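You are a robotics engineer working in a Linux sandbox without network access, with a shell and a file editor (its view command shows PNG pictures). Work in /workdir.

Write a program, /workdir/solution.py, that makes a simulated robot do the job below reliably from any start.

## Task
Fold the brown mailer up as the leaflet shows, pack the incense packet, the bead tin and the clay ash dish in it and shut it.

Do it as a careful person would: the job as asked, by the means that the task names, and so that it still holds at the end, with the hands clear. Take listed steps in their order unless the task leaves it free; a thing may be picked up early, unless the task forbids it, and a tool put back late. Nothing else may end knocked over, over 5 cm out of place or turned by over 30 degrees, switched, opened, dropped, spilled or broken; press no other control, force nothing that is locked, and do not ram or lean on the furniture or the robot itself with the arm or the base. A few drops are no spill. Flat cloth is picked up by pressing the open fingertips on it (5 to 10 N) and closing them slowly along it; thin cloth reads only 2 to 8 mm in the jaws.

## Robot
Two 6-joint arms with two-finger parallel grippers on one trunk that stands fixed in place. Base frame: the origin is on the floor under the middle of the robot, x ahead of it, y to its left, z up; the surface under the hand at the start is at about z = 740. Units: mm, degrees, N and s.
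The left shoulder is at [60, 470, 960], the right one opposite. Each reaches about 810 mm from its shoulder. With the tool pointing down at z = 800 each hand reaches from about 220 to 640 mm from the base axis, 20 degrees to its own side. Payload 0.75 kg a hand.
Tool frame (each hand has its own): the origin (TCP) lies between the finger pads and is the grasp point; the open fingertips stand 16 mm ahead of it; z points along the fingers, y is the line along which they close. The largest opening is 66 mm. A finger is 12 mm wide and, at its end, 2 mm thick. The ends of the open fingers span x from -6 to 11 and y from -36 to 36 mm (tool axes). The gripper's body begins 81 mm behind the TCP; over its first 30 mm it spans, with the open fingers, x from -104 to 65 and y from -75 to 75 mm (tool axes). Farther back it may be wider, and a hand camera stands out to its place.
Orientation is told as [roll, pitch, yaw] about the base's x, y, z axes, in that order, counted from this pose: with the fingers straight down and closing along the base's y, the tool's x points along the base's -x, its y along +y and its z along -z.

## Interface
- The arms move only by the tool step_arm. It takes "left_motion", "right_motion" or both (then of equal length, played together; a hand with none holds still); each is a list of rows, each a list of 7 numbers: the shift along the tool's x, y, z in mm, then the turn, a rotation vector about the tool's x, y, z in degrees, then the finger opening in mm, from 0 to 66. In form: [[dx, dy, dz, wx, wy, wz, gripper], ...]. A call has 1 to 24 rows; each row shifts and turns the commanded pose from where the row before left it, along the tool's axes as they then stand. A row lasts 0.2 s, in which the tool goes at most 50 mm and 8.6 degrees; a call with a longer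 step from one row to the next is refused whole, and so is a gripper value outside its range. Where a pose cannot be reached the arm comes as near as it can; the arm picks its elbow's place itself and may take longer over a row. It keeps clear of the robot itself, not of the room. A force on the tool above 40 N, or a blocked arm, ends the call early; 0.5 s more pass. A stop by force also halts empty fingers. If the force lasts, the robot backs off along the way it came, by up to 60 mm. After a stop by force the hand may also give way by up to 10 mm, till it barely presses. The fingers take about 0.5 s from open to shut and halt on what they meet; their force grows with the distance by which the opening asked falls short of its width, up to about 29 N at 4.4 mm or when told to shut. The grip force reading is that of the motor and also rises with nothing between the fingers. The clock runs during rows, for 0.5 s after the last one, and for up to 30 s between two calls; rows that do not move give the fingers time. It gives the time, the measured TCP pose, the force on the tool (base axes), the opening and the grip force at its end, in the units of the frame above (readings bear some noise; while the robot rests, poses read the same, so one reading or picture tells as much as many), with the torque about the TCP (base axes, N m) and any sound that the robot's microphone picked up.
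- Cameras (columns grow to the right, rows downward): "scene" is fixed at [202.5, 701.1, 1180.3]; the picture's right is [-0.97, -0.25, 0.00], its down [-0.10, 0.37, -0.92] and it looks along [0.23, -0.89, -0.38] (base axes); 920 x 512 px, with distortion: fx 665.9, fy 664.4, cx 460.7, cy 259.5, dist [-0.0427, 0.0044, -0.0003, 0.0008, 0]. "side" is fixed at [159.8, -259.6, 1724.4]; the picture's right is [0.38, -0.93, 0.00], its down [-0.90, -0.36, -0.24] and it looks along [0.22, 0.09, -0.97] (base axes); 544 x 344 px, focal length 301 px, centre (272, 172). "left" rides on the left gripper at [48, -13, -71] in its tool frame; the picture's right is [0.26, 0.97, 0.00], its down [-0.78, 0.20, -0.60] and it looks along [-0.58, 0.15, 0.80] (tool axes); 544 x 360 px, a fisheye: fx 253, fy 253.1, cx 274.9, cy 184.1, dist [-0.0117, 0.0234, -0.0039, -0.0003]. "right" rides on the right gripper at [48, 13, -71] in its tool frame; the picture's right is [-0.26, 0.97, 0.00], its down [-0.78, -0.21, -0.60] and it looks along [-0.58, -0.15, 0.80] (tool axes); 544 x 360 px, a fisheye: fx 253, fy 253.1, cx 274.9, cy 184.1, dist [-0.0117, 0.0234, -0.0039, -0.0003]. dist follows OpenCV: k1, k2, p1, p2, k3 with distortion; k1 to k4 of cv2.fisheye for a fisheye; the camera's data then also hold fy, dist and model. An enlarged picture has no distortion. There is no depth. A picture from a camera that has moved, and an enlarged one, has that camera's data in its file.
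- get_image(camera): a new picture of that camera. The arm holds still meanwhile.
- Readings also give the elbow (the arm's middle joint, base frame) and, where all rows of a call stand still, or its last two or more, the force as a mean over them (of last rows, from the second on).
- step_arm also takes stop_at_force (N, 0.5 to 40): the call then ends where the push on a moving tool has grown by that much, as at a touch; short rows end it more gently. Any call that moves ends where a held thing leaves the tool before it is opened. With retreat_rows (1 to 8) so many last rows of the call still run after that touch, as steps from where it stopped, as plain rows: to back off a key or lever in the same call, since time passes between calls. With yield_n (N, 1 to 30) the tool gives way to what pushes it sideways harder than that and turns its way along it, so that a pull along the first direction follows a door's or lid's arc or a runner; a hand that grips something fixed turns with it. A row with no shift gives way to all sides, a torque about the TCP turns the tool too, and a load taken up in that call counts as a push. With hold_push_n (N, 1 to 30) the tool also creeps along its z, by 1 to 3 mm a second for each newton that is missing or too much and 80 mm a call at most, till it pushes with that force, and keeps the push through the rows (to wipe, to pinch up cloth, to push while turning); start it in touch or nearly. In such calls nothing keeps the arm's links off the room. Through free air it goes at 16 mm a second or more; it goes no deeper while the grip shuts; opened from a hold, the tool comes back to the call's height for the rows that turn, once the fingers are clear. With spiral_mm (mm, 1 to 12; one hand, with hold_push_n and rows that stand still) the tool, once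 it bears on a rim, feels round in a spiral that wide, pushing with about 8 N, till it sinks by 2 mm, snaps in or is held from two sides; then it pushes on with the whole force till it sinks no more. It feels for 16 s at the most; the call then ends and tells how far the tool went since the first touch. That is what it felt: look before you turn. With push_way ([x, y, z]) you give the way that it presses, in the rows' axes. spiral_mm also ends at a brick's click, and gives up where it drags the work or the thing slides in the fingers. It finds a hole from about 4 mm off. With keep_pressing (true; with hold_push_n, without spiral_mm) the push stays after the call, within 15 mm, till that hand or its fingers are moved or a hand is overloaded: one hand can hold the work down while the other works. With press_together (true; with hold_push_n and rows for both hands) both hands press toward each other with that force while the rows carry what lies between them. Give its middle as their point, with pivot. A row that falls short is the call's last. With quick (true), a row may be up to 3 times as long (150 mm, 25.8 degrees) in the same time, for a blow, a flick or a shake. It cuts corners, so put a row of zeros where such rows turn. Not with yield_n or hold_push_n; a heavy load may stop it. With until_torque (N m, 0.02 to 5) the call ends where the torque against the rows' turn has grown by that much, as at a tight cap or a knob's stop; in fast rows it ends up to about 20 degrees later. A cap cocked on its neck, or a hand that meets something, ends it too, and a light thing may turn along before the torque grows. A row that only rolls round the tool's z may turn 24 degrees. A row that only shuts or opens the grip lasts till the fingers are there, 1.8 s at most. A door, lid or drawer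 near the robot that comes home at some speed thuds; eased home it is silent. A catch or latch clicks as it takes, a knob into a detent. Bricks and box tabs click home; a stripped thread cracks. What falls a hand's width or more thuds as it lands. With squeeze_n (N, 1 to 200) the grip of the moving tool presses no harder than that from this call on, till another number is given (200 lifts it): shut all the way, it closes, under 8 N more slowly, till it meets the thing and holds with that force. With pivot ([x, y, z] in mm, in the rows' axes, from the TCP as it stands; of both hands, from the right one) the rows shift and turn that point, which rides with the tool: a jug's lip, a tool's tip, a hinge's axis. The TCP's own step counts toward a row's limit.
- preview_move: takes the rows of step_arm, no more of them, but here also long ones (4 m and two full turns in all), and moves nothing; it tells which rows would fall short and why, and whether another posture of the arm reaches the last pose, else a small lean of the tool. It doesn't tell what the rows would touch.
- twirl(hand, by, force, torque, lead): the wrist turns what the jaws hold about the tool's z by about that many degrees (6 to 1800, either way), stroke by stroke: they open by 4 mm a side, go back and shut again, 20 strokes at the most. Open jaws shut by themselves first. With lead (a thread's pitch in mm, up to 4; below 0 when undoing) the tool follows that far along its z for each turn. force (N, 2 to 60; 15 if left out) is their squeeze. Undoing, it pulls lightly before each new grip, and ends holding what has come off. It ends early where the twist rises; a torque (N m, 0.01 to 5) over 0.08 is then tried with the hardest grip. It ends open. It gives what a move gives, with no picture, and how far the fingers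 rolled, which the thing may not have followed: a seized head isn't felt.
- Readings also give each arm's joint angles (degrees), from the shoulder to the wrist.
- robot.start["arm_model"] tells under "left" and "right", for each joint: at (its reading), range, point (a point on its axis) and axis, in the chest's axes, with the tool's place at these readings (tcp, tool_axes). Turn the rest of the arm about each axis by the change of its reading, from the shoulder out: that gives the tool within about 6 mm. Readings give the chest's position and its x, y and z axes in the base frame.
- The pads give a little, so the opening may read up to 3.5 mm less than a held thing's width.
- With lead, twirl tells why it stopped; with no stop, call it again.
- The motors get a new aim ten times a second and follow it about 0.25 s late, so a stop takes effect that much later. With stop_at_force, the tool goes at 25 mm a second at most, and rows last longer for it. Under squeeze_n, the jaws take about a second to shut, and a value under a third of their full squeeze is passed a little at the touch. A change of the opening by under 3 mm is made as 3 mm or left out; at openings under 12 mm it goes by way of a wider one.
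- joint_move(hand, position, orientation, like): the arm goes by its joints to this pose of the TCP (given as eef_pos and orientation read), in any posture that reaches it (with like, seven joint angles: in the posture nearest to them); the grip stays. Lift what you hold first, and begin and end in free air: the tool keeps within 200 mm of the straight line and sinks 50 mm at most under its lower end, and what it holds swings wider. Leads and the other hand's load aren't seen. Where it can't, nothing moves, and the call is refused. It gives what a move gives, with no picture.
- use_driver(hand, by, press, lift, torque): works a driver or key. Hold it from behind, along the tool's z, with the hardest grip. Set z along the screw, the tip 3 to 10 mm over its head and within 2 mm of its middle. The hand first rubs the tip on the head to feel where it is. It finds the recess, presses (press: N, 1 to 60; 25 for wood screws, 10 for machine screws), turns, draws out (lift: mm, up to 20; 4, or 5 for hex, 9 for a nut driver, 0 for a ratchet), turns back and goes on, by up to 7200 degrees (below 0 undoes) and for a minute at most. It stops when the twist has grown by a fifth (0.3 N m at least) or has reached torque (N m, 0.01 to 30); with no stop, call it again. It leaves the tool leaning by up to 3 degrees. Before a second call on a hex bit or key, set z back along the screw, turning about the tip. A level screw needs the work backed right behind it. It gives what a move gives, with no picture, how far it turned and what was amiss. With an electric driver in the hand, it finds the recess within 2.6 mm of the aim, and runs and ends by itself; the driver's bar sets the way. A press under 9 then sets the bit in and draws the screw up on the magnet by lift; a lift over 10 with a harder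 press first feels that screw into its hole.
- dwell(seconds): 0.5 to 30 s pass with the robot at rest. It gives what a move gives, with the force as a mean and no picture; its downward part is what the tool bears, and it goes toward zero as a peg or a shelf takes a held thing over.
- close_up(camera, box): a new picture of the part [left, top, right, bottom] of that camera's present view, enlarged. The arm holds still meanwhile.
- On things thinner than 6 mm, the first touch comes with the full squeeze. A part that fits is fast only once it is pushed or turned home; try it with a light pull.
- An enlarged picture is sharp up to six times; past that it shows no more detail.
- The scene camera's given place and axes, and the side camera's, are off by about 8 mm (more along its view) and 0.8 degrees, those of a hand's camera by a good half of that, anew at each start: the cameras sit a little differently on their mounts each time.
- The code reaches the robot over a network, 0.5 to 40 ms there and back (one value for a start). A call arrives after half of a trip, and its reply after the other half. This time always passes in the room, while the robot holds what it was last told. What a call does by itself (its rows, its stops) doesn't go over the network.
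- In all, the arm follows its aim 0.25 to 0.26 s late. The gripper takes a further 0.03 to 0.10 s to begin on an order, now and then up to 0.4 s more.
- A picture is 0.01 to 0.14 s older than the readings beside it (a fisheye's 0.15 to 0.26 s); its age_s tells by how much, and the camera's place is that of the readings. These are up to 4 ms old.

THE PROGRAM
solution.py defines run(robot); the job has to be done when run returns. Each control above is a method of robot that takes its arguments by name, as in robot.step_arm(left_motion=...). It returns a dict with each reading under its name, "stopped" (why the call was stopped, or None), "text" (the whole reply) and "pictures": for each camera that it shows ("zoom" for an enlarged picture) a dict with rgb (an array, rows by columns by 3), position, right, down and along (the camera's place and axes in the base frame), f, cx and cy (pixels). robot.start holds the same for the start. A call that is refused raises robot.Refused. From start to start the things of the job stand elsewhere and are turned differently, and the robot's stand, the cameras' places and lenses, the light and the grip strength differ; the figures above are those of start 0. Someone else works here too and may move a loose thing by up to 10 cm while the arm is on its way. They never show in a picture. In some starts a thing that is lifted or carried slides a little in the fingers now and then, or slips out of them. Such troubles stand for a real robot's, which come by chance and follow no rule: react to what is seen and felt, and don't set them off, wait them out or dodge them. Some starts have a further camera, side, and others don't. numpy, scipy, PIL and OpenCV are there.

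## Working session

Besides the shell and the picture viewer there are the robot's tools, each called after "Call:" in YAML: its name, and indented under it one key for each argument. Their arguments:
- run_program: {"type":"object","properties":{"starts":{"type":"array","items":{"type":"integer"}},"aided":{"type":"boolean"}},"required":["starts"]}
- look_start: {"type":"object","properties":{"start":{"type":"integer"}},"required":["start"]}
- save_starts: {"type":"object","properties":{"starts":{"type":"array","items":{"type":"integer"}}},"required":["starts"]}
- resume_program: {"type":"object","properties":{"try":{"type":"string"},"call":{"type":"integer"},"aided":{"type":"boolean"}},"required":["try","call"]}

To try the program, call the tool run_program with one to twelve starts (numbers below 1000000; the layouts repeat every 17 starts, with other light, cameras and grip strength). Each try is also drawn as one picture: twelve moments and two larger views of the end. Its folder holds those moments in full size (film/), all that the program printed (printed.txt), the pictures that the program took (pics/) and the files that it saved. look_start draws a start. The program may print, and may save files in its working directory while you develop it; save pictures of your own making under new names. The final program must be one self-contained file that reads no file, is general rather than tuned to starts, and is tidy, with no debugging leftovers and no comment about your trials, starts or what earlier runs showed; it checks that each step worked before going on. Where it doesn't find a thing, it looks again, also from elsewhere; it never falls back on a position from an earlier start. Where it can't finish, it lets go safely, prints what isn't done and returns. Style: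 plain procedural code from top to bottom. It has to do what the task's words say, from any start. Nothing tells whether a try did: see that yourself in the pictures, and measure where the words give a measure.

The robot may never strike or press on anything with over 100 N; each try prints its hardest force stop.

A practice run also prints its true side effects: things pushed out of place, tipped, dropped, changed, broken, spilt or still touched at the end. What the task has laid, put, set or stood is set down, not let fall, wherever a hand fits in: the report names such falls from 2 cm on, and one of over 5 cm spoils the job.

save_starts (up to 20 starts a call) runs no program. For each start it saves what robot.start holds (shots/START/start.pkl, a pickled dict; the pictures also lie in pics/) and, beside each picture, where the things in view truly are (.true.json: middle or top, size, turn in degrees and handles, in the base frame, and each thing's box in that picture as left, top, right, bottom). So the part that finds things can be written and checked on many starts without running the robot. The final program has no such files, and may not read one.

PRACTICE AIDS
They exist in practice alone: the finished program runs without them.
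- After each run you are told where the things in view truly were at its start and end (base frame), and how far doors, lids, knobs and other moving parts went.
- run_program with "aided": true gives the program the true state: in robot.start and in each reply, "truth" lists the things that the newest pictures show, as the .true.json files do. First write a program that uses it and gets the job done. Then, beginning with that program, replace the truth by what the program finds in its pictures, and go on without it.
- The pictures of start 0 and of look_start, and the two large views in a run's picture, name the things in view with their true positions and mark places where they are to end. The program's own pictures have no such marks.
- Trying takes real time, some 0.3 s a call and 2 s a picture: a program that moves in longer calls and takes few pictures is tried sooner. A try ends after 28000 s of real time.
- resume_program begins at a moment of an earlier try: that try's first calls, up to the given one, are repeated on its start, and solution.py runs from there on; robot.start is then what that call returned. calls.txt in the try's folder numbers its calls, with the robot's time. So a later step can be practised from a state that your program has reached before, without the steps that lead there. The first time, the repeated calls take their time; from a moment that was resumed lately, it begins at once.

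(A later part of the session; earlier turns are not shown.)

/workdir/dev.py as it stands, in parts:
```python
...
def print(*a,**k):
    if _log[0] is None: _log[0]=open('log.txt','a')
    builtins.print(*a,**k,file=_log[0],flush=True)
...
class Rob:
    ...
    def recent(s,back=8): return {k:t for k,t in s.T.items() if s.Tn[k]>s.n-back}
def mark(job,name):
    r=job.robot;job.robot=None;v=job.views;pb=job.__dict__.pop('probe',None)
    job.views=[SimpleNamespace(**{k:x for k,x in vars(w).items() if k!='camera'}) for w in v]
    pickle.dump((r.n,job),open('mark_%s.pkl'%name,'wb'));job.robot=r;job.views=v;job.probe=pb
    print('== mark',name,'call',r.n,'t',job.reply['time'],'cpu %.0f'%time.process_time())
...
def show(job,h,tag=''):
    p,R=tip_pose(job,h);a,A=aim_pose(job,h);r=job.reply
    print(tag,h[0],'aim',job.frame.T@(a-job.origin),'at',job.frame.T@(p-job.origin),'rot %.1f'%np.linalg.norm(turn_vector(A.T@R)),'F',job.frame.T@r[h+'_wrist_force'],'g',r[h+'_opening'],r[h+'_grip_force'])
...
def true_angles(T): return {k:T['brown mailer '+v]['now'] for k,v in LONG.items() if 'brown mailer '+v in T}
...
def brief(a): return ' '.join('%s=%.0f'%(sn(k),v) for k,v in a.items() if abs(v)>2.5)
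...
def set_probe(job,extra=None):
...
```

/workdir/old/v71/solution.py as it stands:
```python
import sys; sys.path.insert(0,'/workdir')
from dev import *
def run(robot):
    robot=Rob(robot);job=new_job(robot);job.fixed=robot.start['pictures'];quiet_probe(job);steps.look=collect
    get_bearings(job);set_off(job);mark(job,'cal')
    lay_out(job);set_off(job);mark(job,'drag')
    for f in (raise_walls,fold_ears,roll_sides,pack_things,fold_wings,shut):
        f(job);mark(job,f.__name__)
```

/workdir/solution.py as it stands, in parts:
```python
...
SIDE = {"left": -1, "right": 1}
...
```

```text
truly, parts that move: brown mailer left wall top turns from 90 (shut) to 0 (open) degrees: 0 at the start, -0.9 to 98.8 on the way, 85.2 at the end; brown mailer left outer wall turns from 90 (shut) to 0 (open) degrees: -0 at the start, -0.7 to 90.4 on the way, 89.6 at the end; brown mailer left back ear turns from 90 (shut) to 0 (open) degrees: 0 at the start, -32.4 to 147.1 on the way, 89.5 at the end; brown mailer left inner wall turns from 90 (shut) to 0 (open) degrees: 0 at the start, 0 to 103.5 on the way, 94.1 at the end; brown mailer left front ear turns from 90 (shut) to 0 (open) degrees: -0 at the start, -31.7 to 148.3 on the way, 89.5 at the end; brown mailer left lid wing turns from 90 (shut) to 0 (open) degrees: 0 at the start, -0.8 to 153.7 on the way, 91.2 at the end; brown mailer right front ear turns from 90 (shut) to 0 (open) degrees: -0 at the start, -31.7 to 146 on the way, 89.5 at the end; brown mailer back wall turns from 90 (shut) to 0 (open) degrees: -0 at the start, -0.1 to 92.5 on the way, 91.2 at the end
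The mailer is folded, packed and shut.

start 3011: the program ran to its end; ended at 1128 s after 597 calls; force stops 0; side effects: none; picture: runs/088_start3011/film.png
truly, at the start (base frame, mm): brown mailer middle [361.0, 95.0, 741.0], turned -79.0 degrees; incense packet middle [426.0, -223.0, 749.0], turned -178.0 degrees; brown mailer inside top [365.0, 96.0, 743.0], turned -79.0 degrees; bead tin middle [434.0, 375.0, 749.0], turned 172.0 degrees; clay ash dish middle [540.0, -129.0, 748.0], turned 169.0 degrees; brown mailer right inner wall middle [397.0, -95.0, 741.0], turned to 0.0 degrees (shut 90.0, open 0.0); brown mailer right wall top middle [391.0, -62.0, 741.0], turned to 0.0 degrees (shut 90.0, open 0.0); brown mailer right front ear middle [300.0, -32.0, 741.0], turned to -0.0 degrees (shut 90.0, open 0.0); brown mailer right outer wall middle [384.0, -28.0, 741.0], turned to -0.0 degrees (shut 90.0, open 0.0); brown mailer right back ear middle [465.0, -1.0, 741.0], turned to 0.0 degrees (shut 90.0, open 0.0); brown mailer left outer wall middle [338.0, 218.0, 741.0], turned to -0.0 degrees (shut 90.0, open 0.0); brown mailer left wall top middle [331.0, 252.0, 741.0], turned to 0.0 degrees (shut 90.0, open 0.0); brown mailer left inner wall middle [325.0, 286.0, 741.0], turned to 0.0 degrees (shut 90.0, open 0.0); brown mailer left back ear middle [423.0, 223.0, 741.0], turned to 0.0 degrees (shut 90.0, open 0.0); brown mailer left front ear middle [257.0, 191.0, 741.0], turned to -0.0 degrees (shut 90.0, open 0.0); brown mailer front wall middle [277.0, 79.0, 741.0], turned to 0.0 degrees (shut 90.0, open 0.0)
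truly, at the end (base frame, mm): brown mailer middle [376.0, 36.0, 741.0], turned -92.0 degrees; incense packet middle [388.0, 86.0, 752.0], turned -11.0 degrees; brown mailer inside top [380.0, 36.0, 743.0], turned -92.0 degrees; bead tin middle [401.0, -12.0, 752.0], turned 90.0 degrees; clay ash dish middle [359.0, 26.0, 751.0], turned 151.0 degrees; clay trunk middle [420.0, -413.0, 810.0], turned -90.0 degrees; brown mailer left wall top middle [380.0, 127.0, 805.0], turned to 82.4 degrees (shut 90.0, open 0.0); clay bough middle [475.0, -355.0, 784.0], turned 0.0 degrees; brown mailer left front ear middle [349.0, 128.0, 772.0], turned to 89.5 degrees (shut 90.0, open 0.0); brown mailer left outer wall middle [380.0, 130.0, 773.0], turned to 89.6 degrees (shut 90.0, open 0.0); brown mailer left lid wing middle [380.0, 118.0, 779.0], turned to 91.1 degrees (shut 90.0, open 0.0); brown mailer left inner wall middle [379.0, 123.0, 774.0], turned to 96.9 degrees (shut 90.0, open 0.0); brown mailer left back ear middle [409.0, 125.0, 771.0], turned to 89.5 degrees (shut 90.0, open 0.0); clay wreath middle [517.0, -413.0, 809.0], turned 0.0 degrees; pegged painting block middle [475.0, -385.0, 756.0], turned -90.0 degrees; brown mailer right wall top middle [373.0, -54.0, 805.0], turned to 82.2 degrees (shut 90.0, open 0.0)
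truly, parts that move: brown mailer right inner wall turns from 90 (shut) to 0 (open) degrees: 0 at the start, 0 to 101.9 on the way, 97.1 at the end; brown mailer right wall top turns from 90 (shut) to 0 (open) degrees: 0 at the start, -1 to 98.9 on the way, 82.2 at the end; brown mailer right front ear turns from 90 (shut) to 0 (open) degrees: -0 at the start, -37.5 to 143.7 on the way, 89.5 at the end; brown mailer right outer wall turns from 90 (shut) to 0 (open) degrees: -0 at the start, -0.1 to 90.4 on the way, 89.6 at the end; brown mailer right back ear turns from 90 (shut) to 0 (open) degrees: 0 at the start, -31 to 148.8 on the way, 89.5 at the end; brown mailer left outer wall turns from 90 (shut) to 0 (open) degrees: -0 at the start, -0.5 to 90.4 on the way, 89.6 at the end; brown mailer left wall top turns from 90 (shut) to 0 (open) degrees: 0 at the start, -0.9 to 98.9 on the way, 82.4 at the end; brown mailer left inner wall turns from 90 (shut) to 0 (open) degrees: 0 at the start, 0 to 101.6 on the way, 96.9 at the end
The mailer is folded, packed and shut.
```

```bash
cd /workdir; ls runs/088_start3005; ls runs/088_start3005/pics | tail -32 | tr '\n' ' '; wc -l runs/088_start3005/calls.txt; sed -n '600,680p' runs/088_start3005/calls.txt | cut -c1-110
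```

```text
calls.txt
film
film.png
pics
printed.txt
solution.py
681_left.json 681_left.png 683_left.json 683_left.png 715_left.json 715_left.png 717_left.json 717_left.png 726_left.json 726_left.png 728_left.json 728_left.png 756_left.json 756_left.png 758_left.json 758_left.png 765_left.json 765_left.png 768_left.json 768_left.png 796_left.json 796_left.png 798_left.json 798_left.png 807_left.json 807_left.png 809_left.json 809_left.png 828_left.json 828_left.png 830_left.json 830_left.png 772 runs/088_start3005/calls.txt
600 1140.1 s get_image
601 1142.9 s step_arm
602 1144.0 s step_arm
603 1144.8 s step_arm
604 1145.5 s step_arm
605 1146.9 s step_arm
606 1149.2 s step_arm
607 1149.3 s get_image
608 1151.8 s step_arm
609 1151.8 s get_image
610 1157.4 s step_arm
611 1158.6 s step_arm
612 1159.9 s step_arm
613 1160.6 s step_arm
614 1161.4 s step_arm
615 1162.1 s step_arm
616 1163.7 s step_arm
617 1169.0 s step_arm
618 1171.8 s step_arm
619 1176.3 s dwell
620 1180.3 s step_arm
621 1182.0 s step_arm
622 1187.0 s step_arm
623 1187.0 s get_image
624 1189.5 s step_arm
625 1189.6 s get_image
626 1195.4 s step_arm
627 1196.3 s step_arm
628 1197.5 s step_arm
629 1198.2 s step_arm
630 1198.9 s step_arm
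631 1199.8 s step_arm
632 1200.7 s step_arm
633 1201.5 s step_arm
634 1202.8 s step_arm
635 1203.5 s step_arm
636 1204.9 s step_arm
637 1205.6 s step_arm
638 1206.4 s step_arm
639 1207.5 s step_arm
640 1208.2 s step_arm
641 1209.0 s step_arm
642 1210.1 s step_arm
643 1210.9 s step_arm
644 1211.6 s step_arm
645 1212.9 s step_arm
646 1213.7 s step_arm
647 1214.4 s step_arm
648 1215.9 s step_arm
649 1216.6 s step_arm
650 1217.8 s step_arm
651 1220.4 s step_arm
652 1221.5 s step_arm
653 1223.6 s step_arm
654 1224.6 s step_arm
655 1230.0 s step_arm
656 1232.4 s step_arm
657 1232.4 s get_image
658 1234.9 s step_arm
659 1234.9 s get_image
660 1242.8 s step_arm
661 1244.1 s step_arm
662 1244.8 s step_arm
663 1245.6 s step_arm
664 1246.3 s step_arm
665 1248.1 s step_arm
666 1251.0 s step_arm
667 1251.1 s get_image
668 1253.6 s step_arm
669 1253.6 s get_image
670 1259.7 s step_arm
671 1260.6 s step_arm
672 1261.8 s step_arm
673 1262.5 s step_arm
674 1263.2 s step_arm
675 1264.0 s step_arm
676 1264.9 s step_arm
677 1265.7 s step_arm
678 1267.0 s step_arm
679 1268.4 s step_arm
680 1269.1 s step_arm
```

View /workdir/runs/088_start3005/film.png

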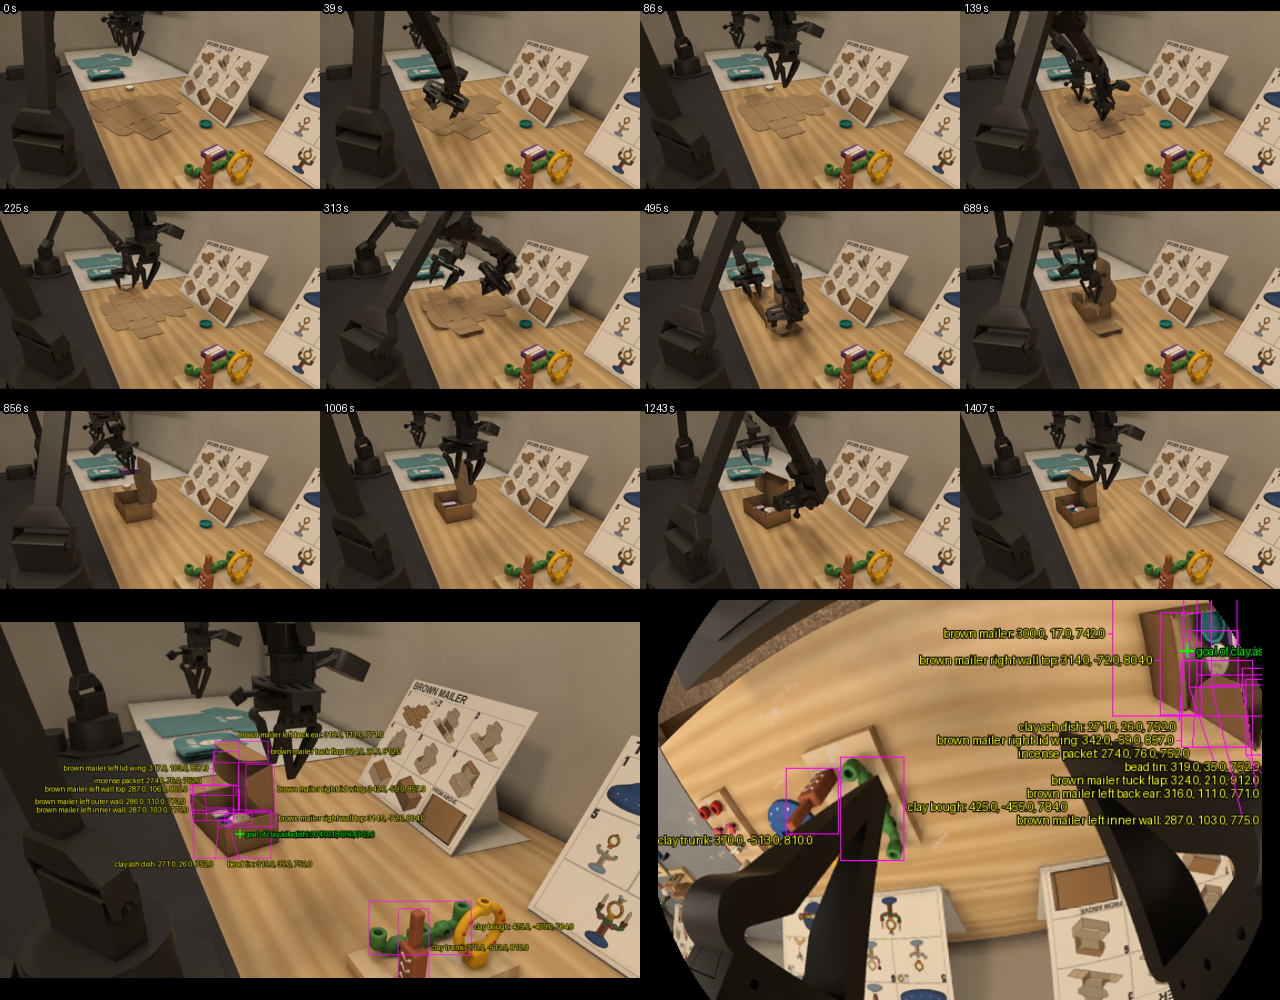

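```bash
cd /workdir; cat mont.py | head -20; ls runs/088_start3005/pics | grep png | tail -34 | tr '\n' ' '; ls runs/088_start3005/film; python3 - <<'E'
import cv2,glob,numpy as np
fs=sorted(glob.glob('/workdir/runs/088_start3005/pics/*.png'))
fs=[f for f in fs if int(f.split('/')[-1][:3])>=645][:12]
ims=[]
for f in fs:
    im=cv2.imread(f)[0:300,110:450];im=cv2.resize(im,None,fx=1.15,fy=1.15);cv2.putText(im,f.split('/')[-1],(5,20),0,0.6,(0,255,255),2);ims.append(im)
cv2.imwrite('/workdir/a.png',np.vstack([np.hstack(ims[i:i+4]) for i in(0,4,8)]))
E
```

```text
#!/usr/bin/env python3
"""mont.py out cols height gamma files... : tile pictures"""
import sys,cv2,numpy as np,os
def mont(out,cols,H,gam,ims,names=None):
    T=[]
    for k,im in enumerate(ims):
        if isinstance(im,str):
            n=os.path.basename(im)[:-4]; im=cv2.imread(im)
        else: n=names[k] if names else ''
        im=np.clip((im/255.)**gam*255,0,255).astype(np.uint8)
        im=cv2.resize(im,(int(im.shape[1]*H/im.shape[0]),H),interpolation=cv2.INTER_AREA if H<im.shape[0] else cv2.INTER_CUBIC)
        cv2.putText(im,n,(4,14),0,.5,(0,255,255),1); T.append(im)
    rows=[np.hstack(T[i:i+cols]) for i in range(0,len(T),cols)]
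    W=max(r.shape[1] for r in rows)
    cv2.imwrite(out,np.vstack([np.pad(r,((0,0),(0,W-r.shape[1]),(0,0))) for r in rows]))
if __name__=='__main__': mont(sys.argv[1],int(sys.argv[2]),int(sys.argv[3]),float(sys.argv[4]),sys.argv[5:])
551_left.png 563_left.png 565_left.png 569_right.png 589_left.png 591_left.png 600_left.png 602_left.png 618_left.png 620_left.png 631_right.png 633_right.png 649_right.png 651_right.png 655_right.png 657_right.png 664_left.png 666_left.png 681_left.png 683_left.png 715_left.png 717_left.png 726_left.png 728_left.png 756_left.png 758_left.png 765_left.png 768_left.png 796_left.png 798_left.png 807_left.png 809_left.png 828_left.png 830_left.png 00_0s.png
01_39s.png
02_86s.png
03_139s.png
04_225s.png
05_313s.png
06_495s.png
07_689s.png
08_856s.png
09_1006s.png
10_1243s.png
11_1407s.png
```

View /workdir/a.png

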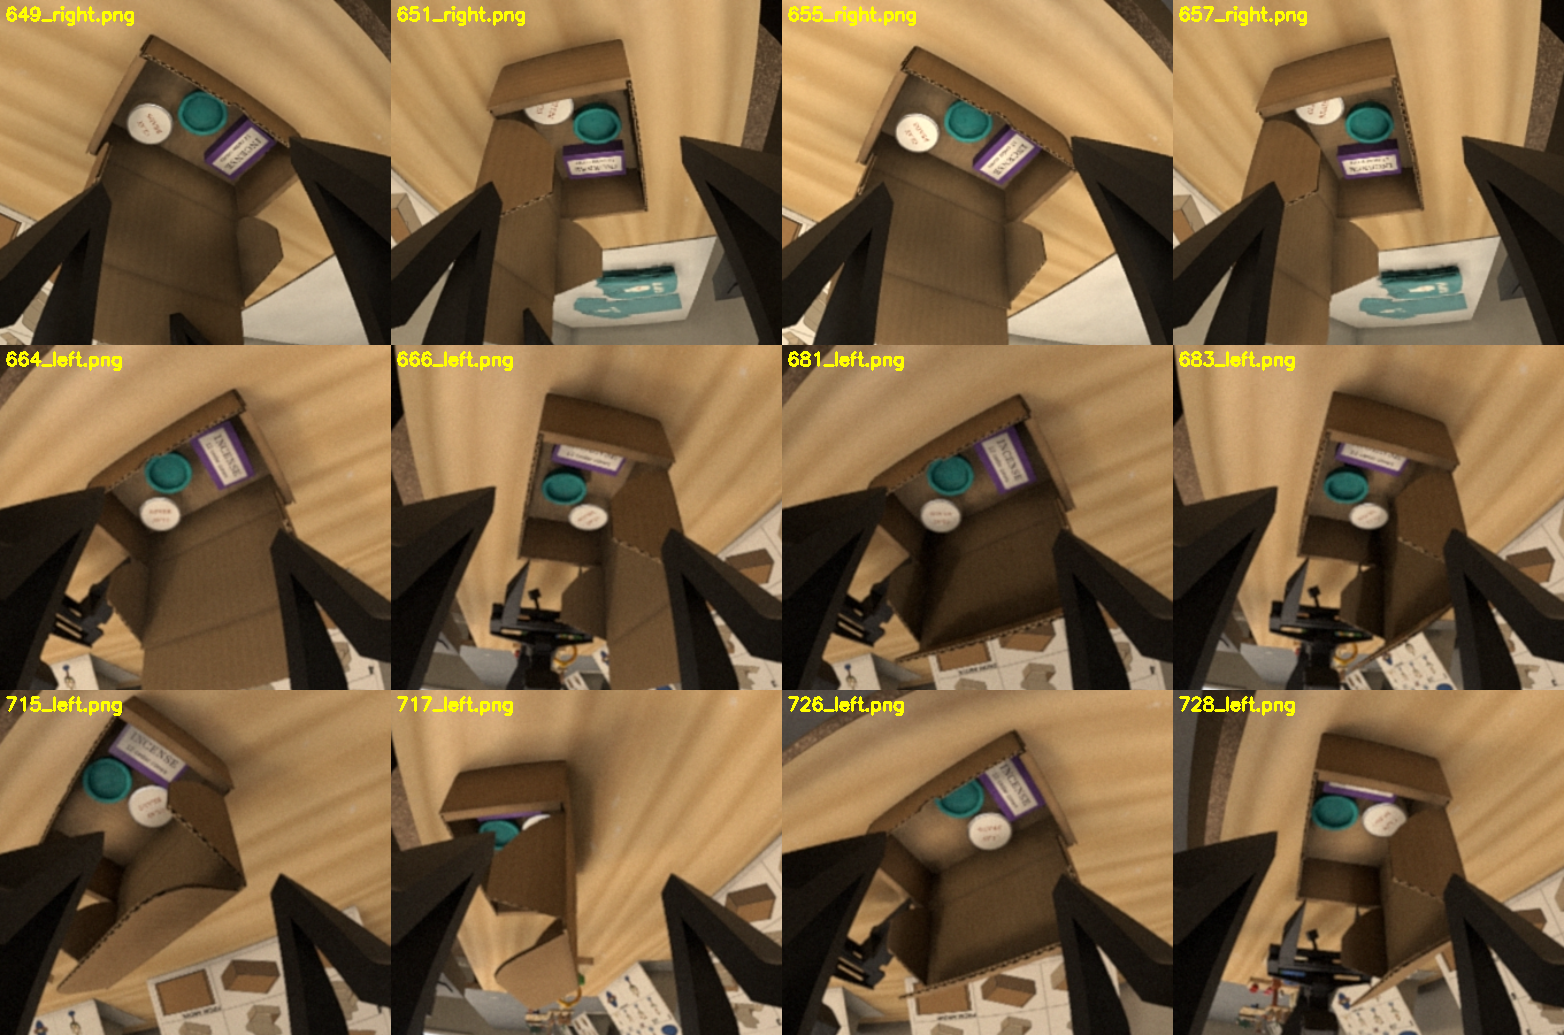

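```bash
cd /workdir; python3 - <<'E'
import cv2,glob,numpy as np
fs=['runs/088_start3005/pics/%s_left.png'%k for k in(666,683,728,768,809)]
for r in('3004','3006','3008'):
    g=sorted(glob.glob('runs/088_start%s/pics/*_left.png'%r));fs.append(g[-3])
ims=[]
for f in fs:
    im=cv2.imread(f)[130:260,195:325];im=np.clip((im/255.)**0.6*255,0,255).astype(np.uint8);im=cv2.resize(im,None,fx=3,fy=3,interpolation=cv2.INTER_CUBIC);cv2.putText(im,f[14:18]+' '+f.split('/')[-1],(5,20),0,0.6,(0,255,255),2);ims.append(im)
cv2.imwrite('/workdir/a.png',np.vstack([np.hstack(ims[i:i+4]) for i in(0,4)]))
E
```

```text
(no output)
```

View /workdir/a.png

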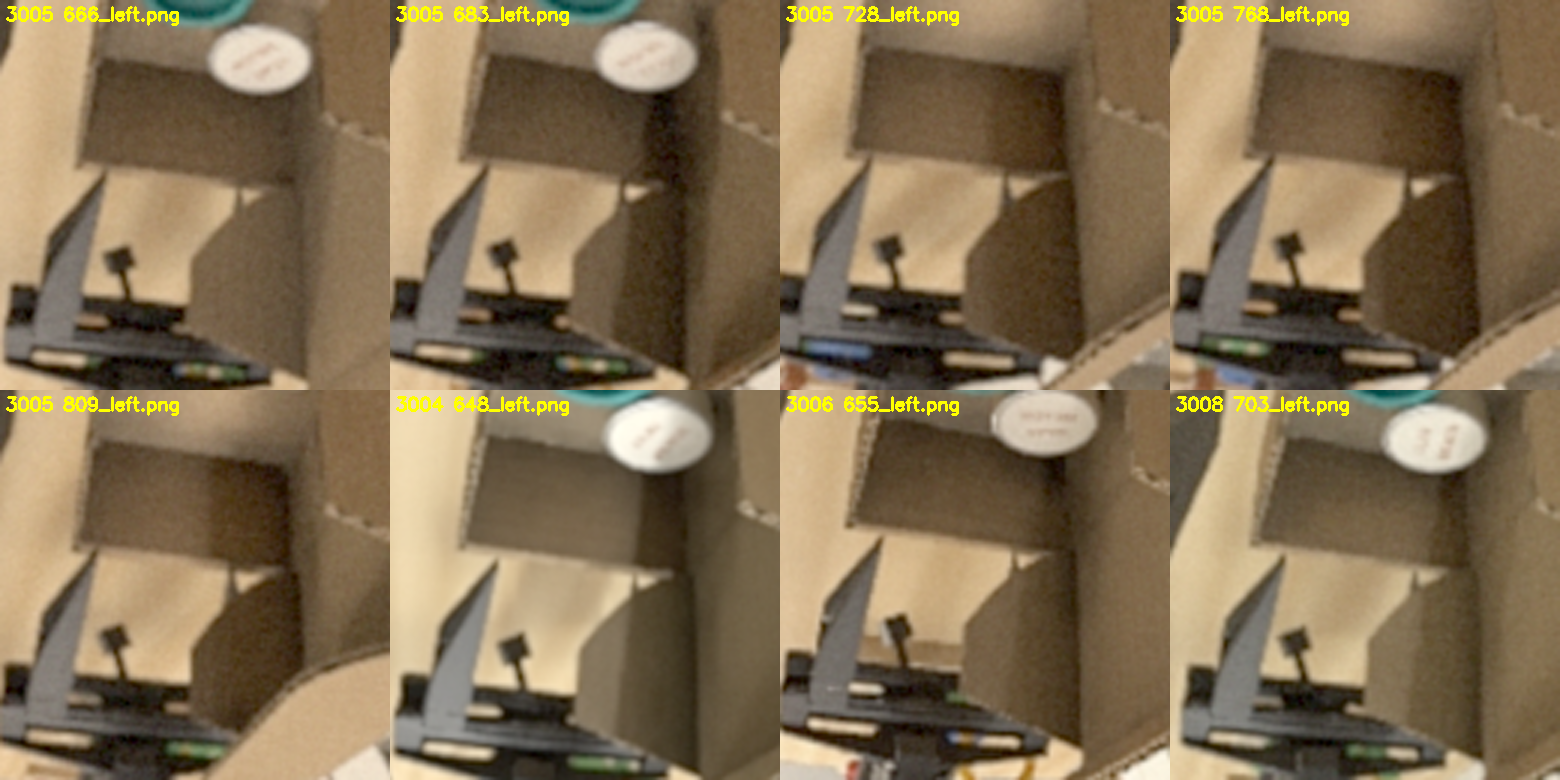

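```bash
cd /workdir; cat >> dev.py <<'E'
def lid_watch(job):
    def extra(t):
        if isinstance(t,tuple) and isinstance(t[0],int) and len(t)==3:
            r=job.robot.close_up(camera='scene',box=[380,180,860,450]);T=job.robot.recent(1);m=T.get('brown mailer')
            print('LID',t,brief({k:v for k,v in true_angles(T).items() if k in('lid','flap','left wing','right wing','right top','left top','back','front')}),*([np.array(m['centre'])-job.origin,m['yaw']-job.lie[2],'tilt',m['tilt']] if m else []))
            for h in SIDE: show(job,h,'      ')
    set_probe(job,extra)
_flap=steps.turn_in_flap
def _f(job):
    if not hasattr(job,'pre_flap'):
        job.pre_flap=1;lid_watch(job)
    return _flap(job)
steps.turn_in_flap=_f
_tip=steps.tip_base
def _tb(job):
    mark(job,'tip');_tip(job)
steps.tip_base=_tb
E
printf "import sys; sys.path.insert(0,'/workdir')\nfrom dev import *\ndef run(robot):\n    job=fresh(robot); stages(job); census(job,'end')\n" > solution.py; python3 -c "import dev"; grep -n "Not yet\|slipped" runs/088_start3005/printed.txt | head -3; awk 'NR>=95 && NR<=215' runs/088_start3005/calls.txt | grep -n "dwell"
```

```text
1:The bead tin has slipped out of the fingers.
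2:Not yet done: bring the back wall off the table (a move was stopped: stopped in row 5 (right hand): the force on the tool passed its limit at 40 N (the readings are from after the stop); the commanded pose is now the measured one)
3:Not yet done: shut the lid (a move was stopped: stopped in row 1 (left hand): the arm was blocked; the commanded pose is now the measured one)
111:205 350.0 s dwell
```

Call:
run_program:
  starts: [3005,3022,3013]
  aided: true

```text
start 3005: the program ran to its end; ended at 1203 s after 641 calls; force stops 0; side effects: none; picture: runs/089_start3005/film.png
truly, at the start (base frame, mm): brown mailer middle [334.0, 12.0, 741.0], turned -72.0 degrees; incense packet middle [500.0, -375.0, 749.0], turned -170.0 degrees; brown mailer inside top [338.0, 13.0, 743.0], turned -72.0 degrees; bead tin middle [446.0, 296.0, 749.0], turned -21.0 degrees; clay ash dish middle [586.0, -210.0, 748.0], turned 59.0 degrees; brown mailer right front ear middle [290.0, -123.0, 741.0], turned to -0.0 degrees (shut 90.0, open 0.0); brown mailer left outer wall middle [295.0, 130.0, 741.0], turned to -0.0 degrees (shut 90.0, open 0.0); brown mailer left back ear middle [378.0, 146.0, 741.0], turned to 0.0 degrees (shut 90.0, open 0.0); brown mailer right wall top middle [384.0, -140.0, 741.0], turned to 0.0 degrees (shut 90.0, open 0.0); brown mailer right outer wall middle [373.0, -107.0, 741.0], turned to -0.0 degrees (shut 90.0, open 0.0); brown mailer back wall middle [415.0, 39.0, 741.0], turned to -0.0 degrees (shut 90.0, open 0.0); brown mailer right inner wall middle [395.0, -173.0, 741.0], turned to 0.0 degrees (shut 90.0, open 0.0); brown mailer left wall top middle [284.0, 164.0, 741.0], turned to 0.0 degrees (shut 90.0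, open 0.0); brown mailer left front ear middle [219.0, 93.0, 741.0], turned to -0.0 degrees (shut 90.0, open 0.0); brown mailer left inner wall middle [273.0, 196.0, 741.0], turned to 0.0 degrees (shut 90.0, open 0.0); brown mailer front wall middle [253.0, -15.0, 741.0], turned to 0.0 degrees (shut 90.0, open 0.0)
truly, at the end (base frame, mm): brown mailer middle [382.0, 31.0, 741.0], turned -92.0 degrees; incense packet middle [382.0, 83.0, 752.0], turned 0.0 degrees; brown mailer inside top [386.0, 30.0, 743.0], turned -92.0 degrees; bead tin middle [406.0, -20.0, 752.0], turned -120.0 degrees; clay ash dish middle [370.0, 23.0, 751.0], turned 86.0 degrees; brown mailer left wall top middle [386.0, 121.0, 805.0], turned to 80.8 degrees (shut 90.0, open 0.0); brown mailer left front ear middle [355.0, 122.0, 772.0], turned to 89.5 degrees (shut 90.0, open 0.0); clay bough middle [425.0, -455.0, 784.0], turned 0.0 degrees; brown mailer left outer wall middle [386.0, 124.0, 773.0], turned to 89.6 degrees (shut 90.0, open 0.0); clay trunk middle [370.0, -513.0, 810.0], turned -90.0 degrees; brown mailer left inner wall middle [386.0, 117.0, 775.0], turned to 98.4 degrees (shut 90.0, open 0.0); brown mailer left lid wing middle [387.0, 112.0, 779.0], turned to 91.3 degrees (shut 90.0, open 0.0); brown mailer left back ear middle [416.0, 119.0, 771.0], turned to 89.5 degrees (shut 90.0, open 0.0); brown mailer right wall top middle [378.0, -60.0, 805.0], turned to 81.8 degrees (shut 90.0, open 0.0); clay wreath middle [467.0, -513.0, 809.0], turned 0.0 degrees; pegged painting block middle [425.0, -485.0, 756.0], turned -90.0 degrees
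truly, parts that move: brown mailer right front ear turns from 90 (shut) to 0 (open) degrees: -0 at the start, -32.4 to 151.1 on the way, 89.5 at the end; brown mailer left outer wall turns from 90 (shut) to 0 (open) degrees: -0 at the start, -0.2 to 90.4 on the way, 89.6 at the end; brown mailer left back ear turns from 90 (shut) to 0 (open) degrees: 0 at the start, -30.5 to 146.3 on the way, 89.5 at the end; brown mailer right wall top turns from 90 (shut) to 0 (open) degrees: 0 at the start, -0.8 to 99.1 on the way, 81.8 at the end; brown mailer right outer wall turns from 90 (shut) to 0 (open) degrees: -0 at the start, -0.2 to 90.4 on the way, 89.6 at the end; brown mailer back wall turns from 90 (shut) to 0 (open) degrees: -0 at the start, -0 to 92.5 on the way, 91.2 at the end; brown mailer right inner wall turns from 90 (shut) to 0 (open) degrees: 0 at the start, 0 to 110.8 on the way, 97.4 at the end; brown mailer left wall top turns from 90 (shut) to 0 (open) degrees: 0 at the start, -1 to 98 on the way, 80.8 at the end
DONE

start 3022: the program ran to its end; ended at 1224 s after 650 calls; force stops 0; side effects: none; picture: runs/089_start3022/film.png
truly, at the start (base frame, mm): brown mailer middle [334.0, 12.0, 741.0], turned -72.0 degrees; incense packet middle [500.0, -375.0, 749.0], turned -170.0 degrees; brown mailer inside top [338.0, 13.0, 743.0], turned -72.0 degrees; bead tin middle [446.0, 296.0, 749.0], turned -21.0 degrees; clay ash dish middle [586.0, -210.0, 748.0], turned 59.0 degrees; brown mailer left outer wall middle [295.0, 130.0, 741.0], turned to -0.0 degrees (shut 90.0, open 0.0); brown mailer left wall top middle [284.0, 164.0, 741.0], turned to 0.0 degrees (shut 90.0, open 0.0); brown mailer left back ear middle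 [378.0, 146.0, 741.0], turned to 0.0 degrees (shut 90.0, open 0.0); brown mailer left inner wall middle [273.0, 196.0, 741.0], turned to 0.0 degrees (shut 90.0, open 0.0); brown mailer left front ear middle [219.0, 93.0, 741.0], turned to -0.0 degrees (shut 90.0, open 0.0); brown mailer back wall middle [415.0, 39.0, 741.0], turned to -0.0 degrees (shut 90.0, open 0.0); brown mailer left lid wing middle [462.0, 165.0, 741.0], turned to 0.0 degrees (shut 90.0, open 0.0); brown mailer front wall middle [253.0, -15.0, 741.0], turned to 0.0 degrees (shut 90.0, open 0.0); brown mailer lid middle [495.0, 65.0, 741.0], turned to -0.0 degrees (shut 90.0, open 0.0); brown mailer right inner wall middle [395.0, -173.0, 741.0], turned to 0.0 degrees (shut 90.0, open 0.0); brown mailer right wall top middle [384.0, -140.0, 741.0], turned to 0.0 degrees (shut 90.0, open 0.0)
truly, at the end (base frame, mm): brown mailer middle [388.0, 33.0, 741.0], turned -92.0 degrees; incense packet middle [387.0, 83.0, 752.0], turned -4.0 degrees; brown mailer inside top [392.0, 33.0, 743.0], turned -92.0 degrees; clay ash dish middle [372.0, 20.0, 751.0], turned 85.0 degrees; brown mailer left wall top middle [391.0, 123.0, 805.0], turned to 82.6 degrees (shut 90.0, open 0.0); brown mailer left front ear middle [360.0, 124.0, 772.0], turned to 89.5 degrees (shut 90.0, open 0.0); clay bough middle [425.0, -455.0, 784.0], turned 0.0 degrees; brown mailer left outer wall middle [391.0, 126.0, 773.0], turned to 89.6 degrees (shut 90.0, open 0.0); brown mailer left inner wall middle [391.0, 119.0, 774.0], turned to 96.7 degrees (shut 90.0, open 0.0); brown mailer left lid wing middle [392.0, 114.0, 779.0], turned to 91.8 degrees (shut 90.0, open 0.0); clay trunk middle [370.0, -513.0, 810.0], turned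 -90.0 degrees; brown mailer left back ear middle [420.0, 122.0, 771.0], turned to 89.5 degrees (shut 90.0, open 0.0); brown mailer right wall top middle [385.0, -57.0, 805.0], turned to 81.9 degrees (shut 90.0, open 0.0); clay wreath middle [467.0, -513.0, 809.0], turned 0.0 degrees; pegged painting block middle [425.0, -485.0, 756.0], turned -90.0 degrees; brown mailer right front ear middle [354.0, -56.0, 772.0], turned to 89.5 degrees (shut 90.0, open 0.0)
truly, parts that move: brown mailer left outer wall turns from 90 (shut) to 0 (open) degrees: -0 at the start, -0.2 to 90.4 on the way, 89.6 at the end; brown mailer left wall top turns from 90 (shut) to 0 (open) degrees: 0 at the start, -0.8 to 98.5 on the way, 82.6 at the end; brown mailer left back ear turns from 90 (shut) to 0 (open) degrees: 0 at the start, -29.6 to 143.4 on the way, 89.5 at the end; brown mailer left inner wall turns from 90 (shut) to 0 (open) degrees: 0 at the start, 0 to 104 on the way, 96.7 at the end; brown mailer left front ear turns from 90 (shut) to 0 (open) degrees: -0 at the start, -33.8 to 148 on the way, 89.5 at the end; brown mailer back wall turns from 90 (shut) to 0 (open) degrees: -0 at the start, -0 to 92.5 on the way, 91.2 at the end; brown mailer left lid wing turns from 90 (shut) to 0 (open) degrees: 0 at the start, 0 to 154.8 on the way, 91.8 at the end; brown mailer front wall turns from 90 (shut) to 0 (open) degrees: 0 at the start, 0 to 150.1 on the way, 89.2 at the end
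DONE

start 3013: the program ran to its end; ended at 1182 s after 644 calls; force stops 0; side effects: none; picture: runs/089_start3013/film.png
truly, at the start (base frame, mm): brown mailer middle [373.0, -67.0, 741.0], turned -77.0 degrees; incense packet middle [321.0, -357.0, 749.0], turned 145.0 degrees; brown mailer inside top [377.0, -66.0, 743.0], turned -77.0 degrees; bead tin middle [567.0, 291.0, 749.0], turned 32.0 degrees; clay ash dish middle [567.0, -236.0, 748.0], turned -143.0 degrees; brown mailer left wall top middle [337.0, 89.0, 741.0], turned to 0.0 degrees (shut 90.0, open 0.0); brown mailer left outer wall middle [345.0, 55.0, 741.0], turned to -0.0 degrees (shut 90.0, open 0.0); brown mailer left inner wall middle [329.0, 122.0, 741.0], turned to 0.0 degrees (shut 90.0, open 0.0); brown mailer left back ear middle [429.0, 63.0, 741.0], turned to 0.0 degrees (shut 90.0, open 0.0); brown mailer left front ear middle [265.0, 25.0, 741.0], turned to -0.0 degrees (shut 90.0, open 0.0); brown mailer left lid wing middle [514.0, 75.0, 741.0], turned to 0.0 degrees (shut 90.0, open 0.0); brown mailer back wall middle [457.0, -47.0, 741.0], turned to -0.0 degrees (shut 90.0, open 0.0); brown mailer right front ear middle [317.0, -197.0, 741.0], turned to -0.0 degrees (shut 90.0, open 0.0); brown mailer front wall middle [290.0, -86.0, 741.0], turned to 0.0 degrees (shut 90.0, open 0.0); brown mailer right wall top middle [410.0, -222.0, 741.0], turned to 0.0 degrees (shut 90.0, open 0.0); brown mailer right outer wall middle [402.0, -188.0, 741.0], turned to -0.0 degrees (shut 90.0, open 0.0)
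truly, at the end (base frame, mm): brown mailer middle [378.0, 28.0, 741.0], turned -94.0 degrees; incense packet middle [385.0, 80.0, 752.0], turned 171.0 degrees; brown mailer inside top [382.0, 28.0, 743.0], turned -94.0 degrees; bead tin middle [399.0, -22.0, 752.0], turned -22.0 degrees; clay ash dish middle [366.0, 25.0, 751.0], turned -103.0 degrees; brown mailer left wall top middle [383.0, 118.0, 805.0], turned to 82.7 degrees (shut 90.0, open 0.0); clay trunk middle [420.0, -463.0, 810.0], turned -90.0 degrees; brown mailer left front ear middle [353.0, 120.0, 772.0], turned to 89.5 degrees (shut 90.0, open 0.0); clay bough middle [475.0, -405.0, 784.0], turned 0.0 degrees; brown mailer left outer wall middle [383.0, 121.0, 773.0], turned to 89.6 degrees (shut 90.0, open 0.0); brown mailer left inner wall middle [383.0, 114.0, 774.0], turned to 96.5 degrees (shut 90.0, open 0.0); brown mailer left lid wing middle [384.0, 109.0, 779.0], turned to 91.9 degrees (shut 90.0, open 0.0); brown mailer left back ear middle [413.0, 116.0, 771.0], turned to 89.5 degrees (shut 90.0, open 0.0); brown mailer right wall top middle [372.0, -62.0, 805.0], turned to 82.1 degrees (shut 90.0, open 0.0); pegged painting block middle [475.0, -435.0, 756.0], turned -90.0 degrees; clay wreath middle [517.0, -463.0, 809.0], turned 0.0 degrees
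truly, parts that move: brown mailer left wall top turns from 90 (shut) to 0 (open) degrees: 0 at the start, -0.8 to 98.9 on the way, 82.7 at the end; brown mailer left outer wall turns from 90 (shut) to 0 (open) degrees: -0 at the start, -0.2 to 90.4 on the way, 89.6 at the end; brown mailer left inner wall turns from 90 (shut) to 0 (open) degrees: 0 at the start, 0 to 102.4 on the way, 96.5 at the end; brown mailer left back ear turns from 90 (shut) to 0 (open) degrees: 0 at the start, -29.9 to 144.9 on the way, 89.5 at the end; brown mailer left front ear turns from 90 (shut) to 0 (open) degrees: -0 at the start, -30.8 to 148.5 on the way, 89.5 at the end; brown mailer left lid wing turns from 90 (shut) to 0 (open) degrees: 0 at the start, 0 to 155 on the way, 91.9 at the end; brown mailer back wall turns from 90 (shut) to 0 (open) degrees: -0 at the start, -0 to 92.5 on the way, 91.2 at the end; brown mailer right front ear turns from 90 (shut) to 0 (open) degrees: -0 at the start, -30.8 to 146.1 on the way, 89.5 at the end
DONE
```

```bash
cd /workdir; cp cand_088.py solution.py; md5sum solution.py; for s in 3005 3022 3013; do echo == $s; grep -h "!!\|CENSUS" runs/089_start$s/log.txt; done; sed -n '/mark fold_wings/,$p' runs/089_start3005/log.txt | cut -c1-200
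```

```text
6400d8edcdfd43f693e18219bef16cae  solution.py
== 3005
CENSUS pre lw=91.4 rw=90.6 lid=1.3 ince [-52.9  -2.8  12. ] 92 bead [48.7 26.6 12. ] 153 clay [  7.7 -12.6  11. ] 179
CENSUS end lw=91.3 ince [-52.   -1.8  12. ] 92 bead [50.1 25.8 12. ] 152 clay [  8.4 -11.7  11. ] 178
== 3022
CENSUS pre lw=91.9 rw=92.4 lid=0.8 ince [-49.9  -2.7  12. ] 88 bead [48.2 22.7 12. ] 148 clay [ 13.6 -15.5  11. ] 177
CENSUS end lw=91.8 ince [-49.9  -2.7  12. ] 88 bead [47.2 22.7 12. ] 148 clay [ 13.6 -15.5  11. ] 177
== 3013
CENSUS pre lw=92.0 rw=90.9 lid=1.5 ince [-52.4   4.4  12. ] 85 bead [48.4 24.4 12. ] 72 clay [  3.8 -11.8  11. ] 171
CENSUS end lw=91.9 ince [-52.4   3.4  12. ] 85 bead [48.4 24.4 12. ] 72 clay [  3.8 -11.8  11. ] 171
== mark fold_wings call 559 t 1076.8 cpu 58
[564 t1085] turn_in_flap r2 0.94 [379.4  30.5 -90.6] err [-0.6  1.5  0.4] tilt 0 
   [570] level 0.01
[574 t1098] turn_in_flap l2 0.85 [379.8  30.9 -90.6] err [-0.2  1.9  0.4] tilt 0 
[590 t1136] turn_in_flap l2 0.90 [383.2  30.5 -92.3] err [0.2 0.5 0.7] tilt 0 flap=58/54
CENSUS pre lw=91.4 rw=90.6 lid=1.3 ince [-52.9  -2.8  12. ] 92 bead [48.7 26.6 12. ] 153 clay [  7.7 -12.6  11. ] 179
LID (0, 55, 38) front=90 back=90 flap=54 lw=91 rt=82 rw=91 [-0.2 -0.5  1. ] -0.6578072817948737 tilt 0
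       l aim [ 18.   43.9 192.9] at [ 18.2  44.7 193. ] rot 0.3 F [4.5 5.6 0.5] g 34.0 0.1
       r aim [88.8 -7.1 71.5] at [91.8 -7.5 69.9] rot 0.4 F [ 0.3 -0.4 16.1] g 61.5 0.5
LID (6, 76, 38) front=90 back=90 lid=6 flap=73 lw=91 rt=82 rw=91 [-0.2 -0.5  1. ] -0.6578072817948737 tilt 0
       l aim [ 18.   28.7 176.4] at [ 18.7  28.6 178.7] rot 0.4 F [3.5 4.3 2.7] g 39.8 0.1
       r aim [88.8 -7.1 71.5] at [91.8 -7.5 69.9] rot 0.4 F [ 1.6  0.3 15.8] g 61.5 0.2
LID (14, 98, 38) front=90 back=91 lid=14 flap=95 lw=91 rt=82 rw=91 [-0.2 -0.5  1. ] -0.6578072817948737 tilt 0
       l aim [ 18.   16.5 155.1] at [ 18.3  14.  158.1] rot 0.4 F [-0.2 -0.4  1.4] g 42.8 0.0
       r aim [88.8 -7.1 71.5] at [91.7 -7.6 69.9] rot 0.3 F [ 0.1 -0.7 14.4] g 61.5 0.3
LID (24, 114, 36) front=90 back=91 lid=19 flap=116 lw=91 rt=82 rw=91 [-1.2 -0.5  1. ] -0.6578072817948737 tilt 0
       l aim [ 18.    7.7 137.6] at [ 18.7   6.2 139.1] rot 0.3 F [0.5 0.9 2.5] g 37.4 3.2
       r aim [88.8 -7.1 71.5] at [91.7 -7.7 69.9] rot 0.3 F [ 0.3 -0.9 13.5] g 61.5 0.4
LID (38, 120, 33) front=90 back=91 lid=30 flap=118 lw=91 rt=82 rw=91 [-1.2 -0.5  1. ] -0.6578072817948737 tilt 0
       l aim [ 18.   -4.5 122. ] at [ 19.1  -5.  127.5] rot 0.6 F [-1.  -0.   5.9] g 37.4 2.2
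       r aim [88.8 -7.1 71.5] at [91.7 -7.7 69.9] rot 0.3 F [ 1.3  0.6 15.3] g 61.5 0.0
LID (52, 120, 31) front=90 back=91 lid=47 flap=122 lw=91 rt=82 rw=91 [-1.2 -0.5  1. ] -0.6578072817948737 tilt 0
       l aim [ 18.  -14.8 105.5] at [ 19.6 -16.3 106.5] rot 0.4 F [1.9 1.3 5.2] g 37.4 3.2
       r aim [88.8 -7.1 71.5] at [91.7 -7.8 69.9] rot 0.3 F [ 0.6  0.2 15.6] g 61.5 0.0
LID (62, 117, 29) front=90 back=91 lid=56 flap=118 lw=91 rt=82 rw=90 [-1.2 -0.5  1. ] -0.6578072817948737 tilt 0
       l aim [ 18.  -20.6  93.2] at [ 19.3 -22.   96.6] rot 0.4 F [ 0.7 -0.9  2. ] g 38.8 4.4
       r aim [88.8 -7.1 71.5] at [91.7 -7.8 69.9] rot 0.4 F [ 0.6 -0.2 15.3] g 61.5 0.0
LID (71, 112, 27) front=90 back=91 lid=71 flap=111 lw=91 rt=82 rw=90 [-1.2  0.5  1. ] -0.6578072817948737 tilt 0
       l aim [ 18.  -22.9  81. ] at [ 19.1 -26.1  77. ] rot 0.3 F [ 0.8 -1.   5.4] g 45.6 2.6
       r aim [88.8 -7.1 71.5] at [91.7 -7.8 69.9] rot 0.4 F [ 0.6  1.  15.1] g 61.5 0.2
[639 t1198] shut_lid l2 0.95 [382.1  31.7 -92.7] err [ 0.1  0.7 -0.7] tilt 0 lid=92/91 flap=84/88
== mark shut call 640 t 1202.7 cpu 62
CENSUS end lw=91.3 ince [-52.   -1.8  12. ] 92 bead [50.1 25.8 12. ] 152 clay [  8.4 -11.7  11. ] 178
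```

```bash
cd /workdir; cat > solution.py <<'E'
import sys; sys.path.insert(0,'/workdir')
import numpy as np, cv2
def run(robot):
    s=robot.start
    open('state.txt','w').write(s['text'])
    for k,(cam,box) in enumerate([('scene',[380,180,860,450]),('scene',[500,200,720,340])]):
        r=robot.close_up(camera=cam,box=box)
        cv2.imwrite('z%d.png'%k,r['pictures']['zoom']['rgb'][:,:,::-1])
        if k==0:
            open('state.txt','a').write('\n'+'\n'.join('%s %s'%(t['name'],{q:t[q] for q in('centre','yaw','tilt','now') if q in t}) for t in r['truth'] if 'mailer' in t['name']))
    for cam in('left','right'):
        r=robot.get_image(camera=cam);cv2.imwrite('h_%s.png'%cam,r['pictures'][cam]['rgb'][:,:,::-1])
E
```

```text
(no output)
```

Call:
resume_program:
  try: "088_start3005"
  call: 644
  aided: true

```text
start 3005: the program ran to its end; ended at 1212 s after 4 calls; force stops 1, the hardest at 40 N; side effects: mailer lid is still touched; mailer flap is still touched; mailer right dust is still touched; mailer right roll is still touched; picture: runs/090_start3005/film.png
truly, at the start (base frame, mm): brown mailer middle [334.0, 12.0, 741.0], turned -72.0 degrees; incense packet middle [500.0, -375.0, 749.0], turned -170.0 degrees; brown mailer inside top [338.0, 13.0, 743.0], turned -72.0 degrees; bead tin middle [446.0, 296.0, 749.0], turned -21.0 degrees; clay ash dish middle [586.0, -210.0, 748.0], turned 59.0 degrees; brown mailer right front ear middle [290.0, -123.0, 741.0], turned to -0.0 degrees (shut 90.0, open 0.0); brown mailer left outer wall middle [295.0, 130.0, 741.0], turned to -0.0 degrees (shut 90.0, open 0.0); brown mailer left back ear middle [378.0, 146.0, 741.0], turned to 0.0 degrees (shut 90.0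, open 0.0); brown mailer right wall top middle [384.0, -140.0, 741.0], turned to 0.0 degrees (shut 90.0, open 0.0); brown mailer right outer wall middle [373.0, -107.0, 741.0], turned to -0.0 degrees (shut 90.0, open 0.0); brown mailer back wall middle [415.0, 39.0, 741.0], turned to -0.0 degrees (shut 90.0, open 0.0); brown mailer right inner wall middle [395.0, -173.0, 741.0], turned to 0.0 degrees (shut 90.0, open 0.0); brown mailer left wall top middle [284.0, 164.0, 741.0], turned to 0.0 degrees (shut 90.0, open 0.0); brown mailer left front ear middle [219.0, 93.0, 741.0], turned to -0.0 degrees (shut 90.0, open 0.0); brown mailer left inner wall middle [273.0, 196.0, 741.0], turned to 0.0 degrees (shut 90.0, open 0.0); brown mailer front wall middle [253.0, -15.0, 741.0], turned to 0.0 degrees (shut 90.0, open 0.0)
truly, at the end (base frame, mm): brown mailer middle [376.0, 31.0, 742.0], turned -90.0 degrees; incense packet middle [375.0, 81.0, 753.0], turned -5.0 degrees; brown mailer inside top [380.0, 31.0, 744.0], turned -90.0 degrees; bead tin middle [400.0, -18.0, 753.0], turned -122.0 degrees; clay ash dish middle [361.0, 22.0, 752.0], turned 90.0 degrees; brown mailer tuck flap middle [393.0, 31.0, 884.0], turned to 137.3 degrees (shut 90.0, open 0.0); brown mailer right wall top middle [375.0, -59.0, 805.0], turned to 95.3 degrees (shut 90.0, open 0.0); brown mailer lid middle [418.0, 31.0, 857.0], turned to 10.9 degrees (shut 90.0, open 0.0); brown mailer right outer wall middle [375.0, -62.0, 774.0], turned to 89.9 degrees (shut 90.0, open 0.0); brown mailer right inner wall middle [375.0, -56.0, 773.0], turned to 85.1 degrees (shut 90.0, open 0.0); brown mailer right lid wing middle [395.0, -49.0, 852.0], turned to 95.2 degrees (shut 90.0, open 0.0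); brown mailer right front ear middle [345.0, -59.0, 772.0], turned to 89.5 degrees (shut 90.0, open 0.0); brown mailer right back ear middle [405.0, -59.0, 772.0], turned to 89.5 degrees (shut 90.0, open 0.0); brown mailer left lid wing middle [395.0, 113.0, 852.0], turned to 90.5 degrees (shut 90.0, open 0.0); brown mailer back wall middle [429.0, 31.0, 774.0], turned to 90.3 degrees (shut 90.0, open 0.0); brown mailer front wall middle [321.0, 31.0, 773.0], turned to 89.7 degrees (shut 90.0, open 0.0)
truly, parts that move: brown mailer right front ear turns from 90 (shut) to 0 (open) degrees: -0 at the start, -28.6 to 149.4 on the way, 89.5 at the end; brown mailer left outer wall turns from 90 (shut) to 0 (open) degrees: -0 at the start, -0.7 to 90.4 on the way, 89.6 at the end; brown mailer left back ear turns from 90 (shut) to 0 (open) degrees: 0 at the start, -30.1 to 145.5 on the way, 89.5 at the end; brown mailer right wall top turns from 90 (shut) to 0 (open) degrees: 0 at the start, -0.8 to 99.2 on the way, 95.3 at the end; brown mailer right outer wall turns from 90 (shut) to 0 (open) degrees: -0 at the start, -0.1 to 90.4 on the way, 89.9 at the end; brown mailer back wall turns from 90 (shut) to 0 (open) degrees: -0 at the start, -0.1 to 92.5 on the way, 90.3 at the end; brown mailer right inner wall turns from 90 (shut) to 0 (open) degrees: 0 at the start, 0 to 101.1 on the way, 85.1 at the end; brown mailer left wall top turns from 90 (shut) to 0 (open) degrees: 0 at the start, -0.9 to 99 on the way, 80.7 at the end
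```

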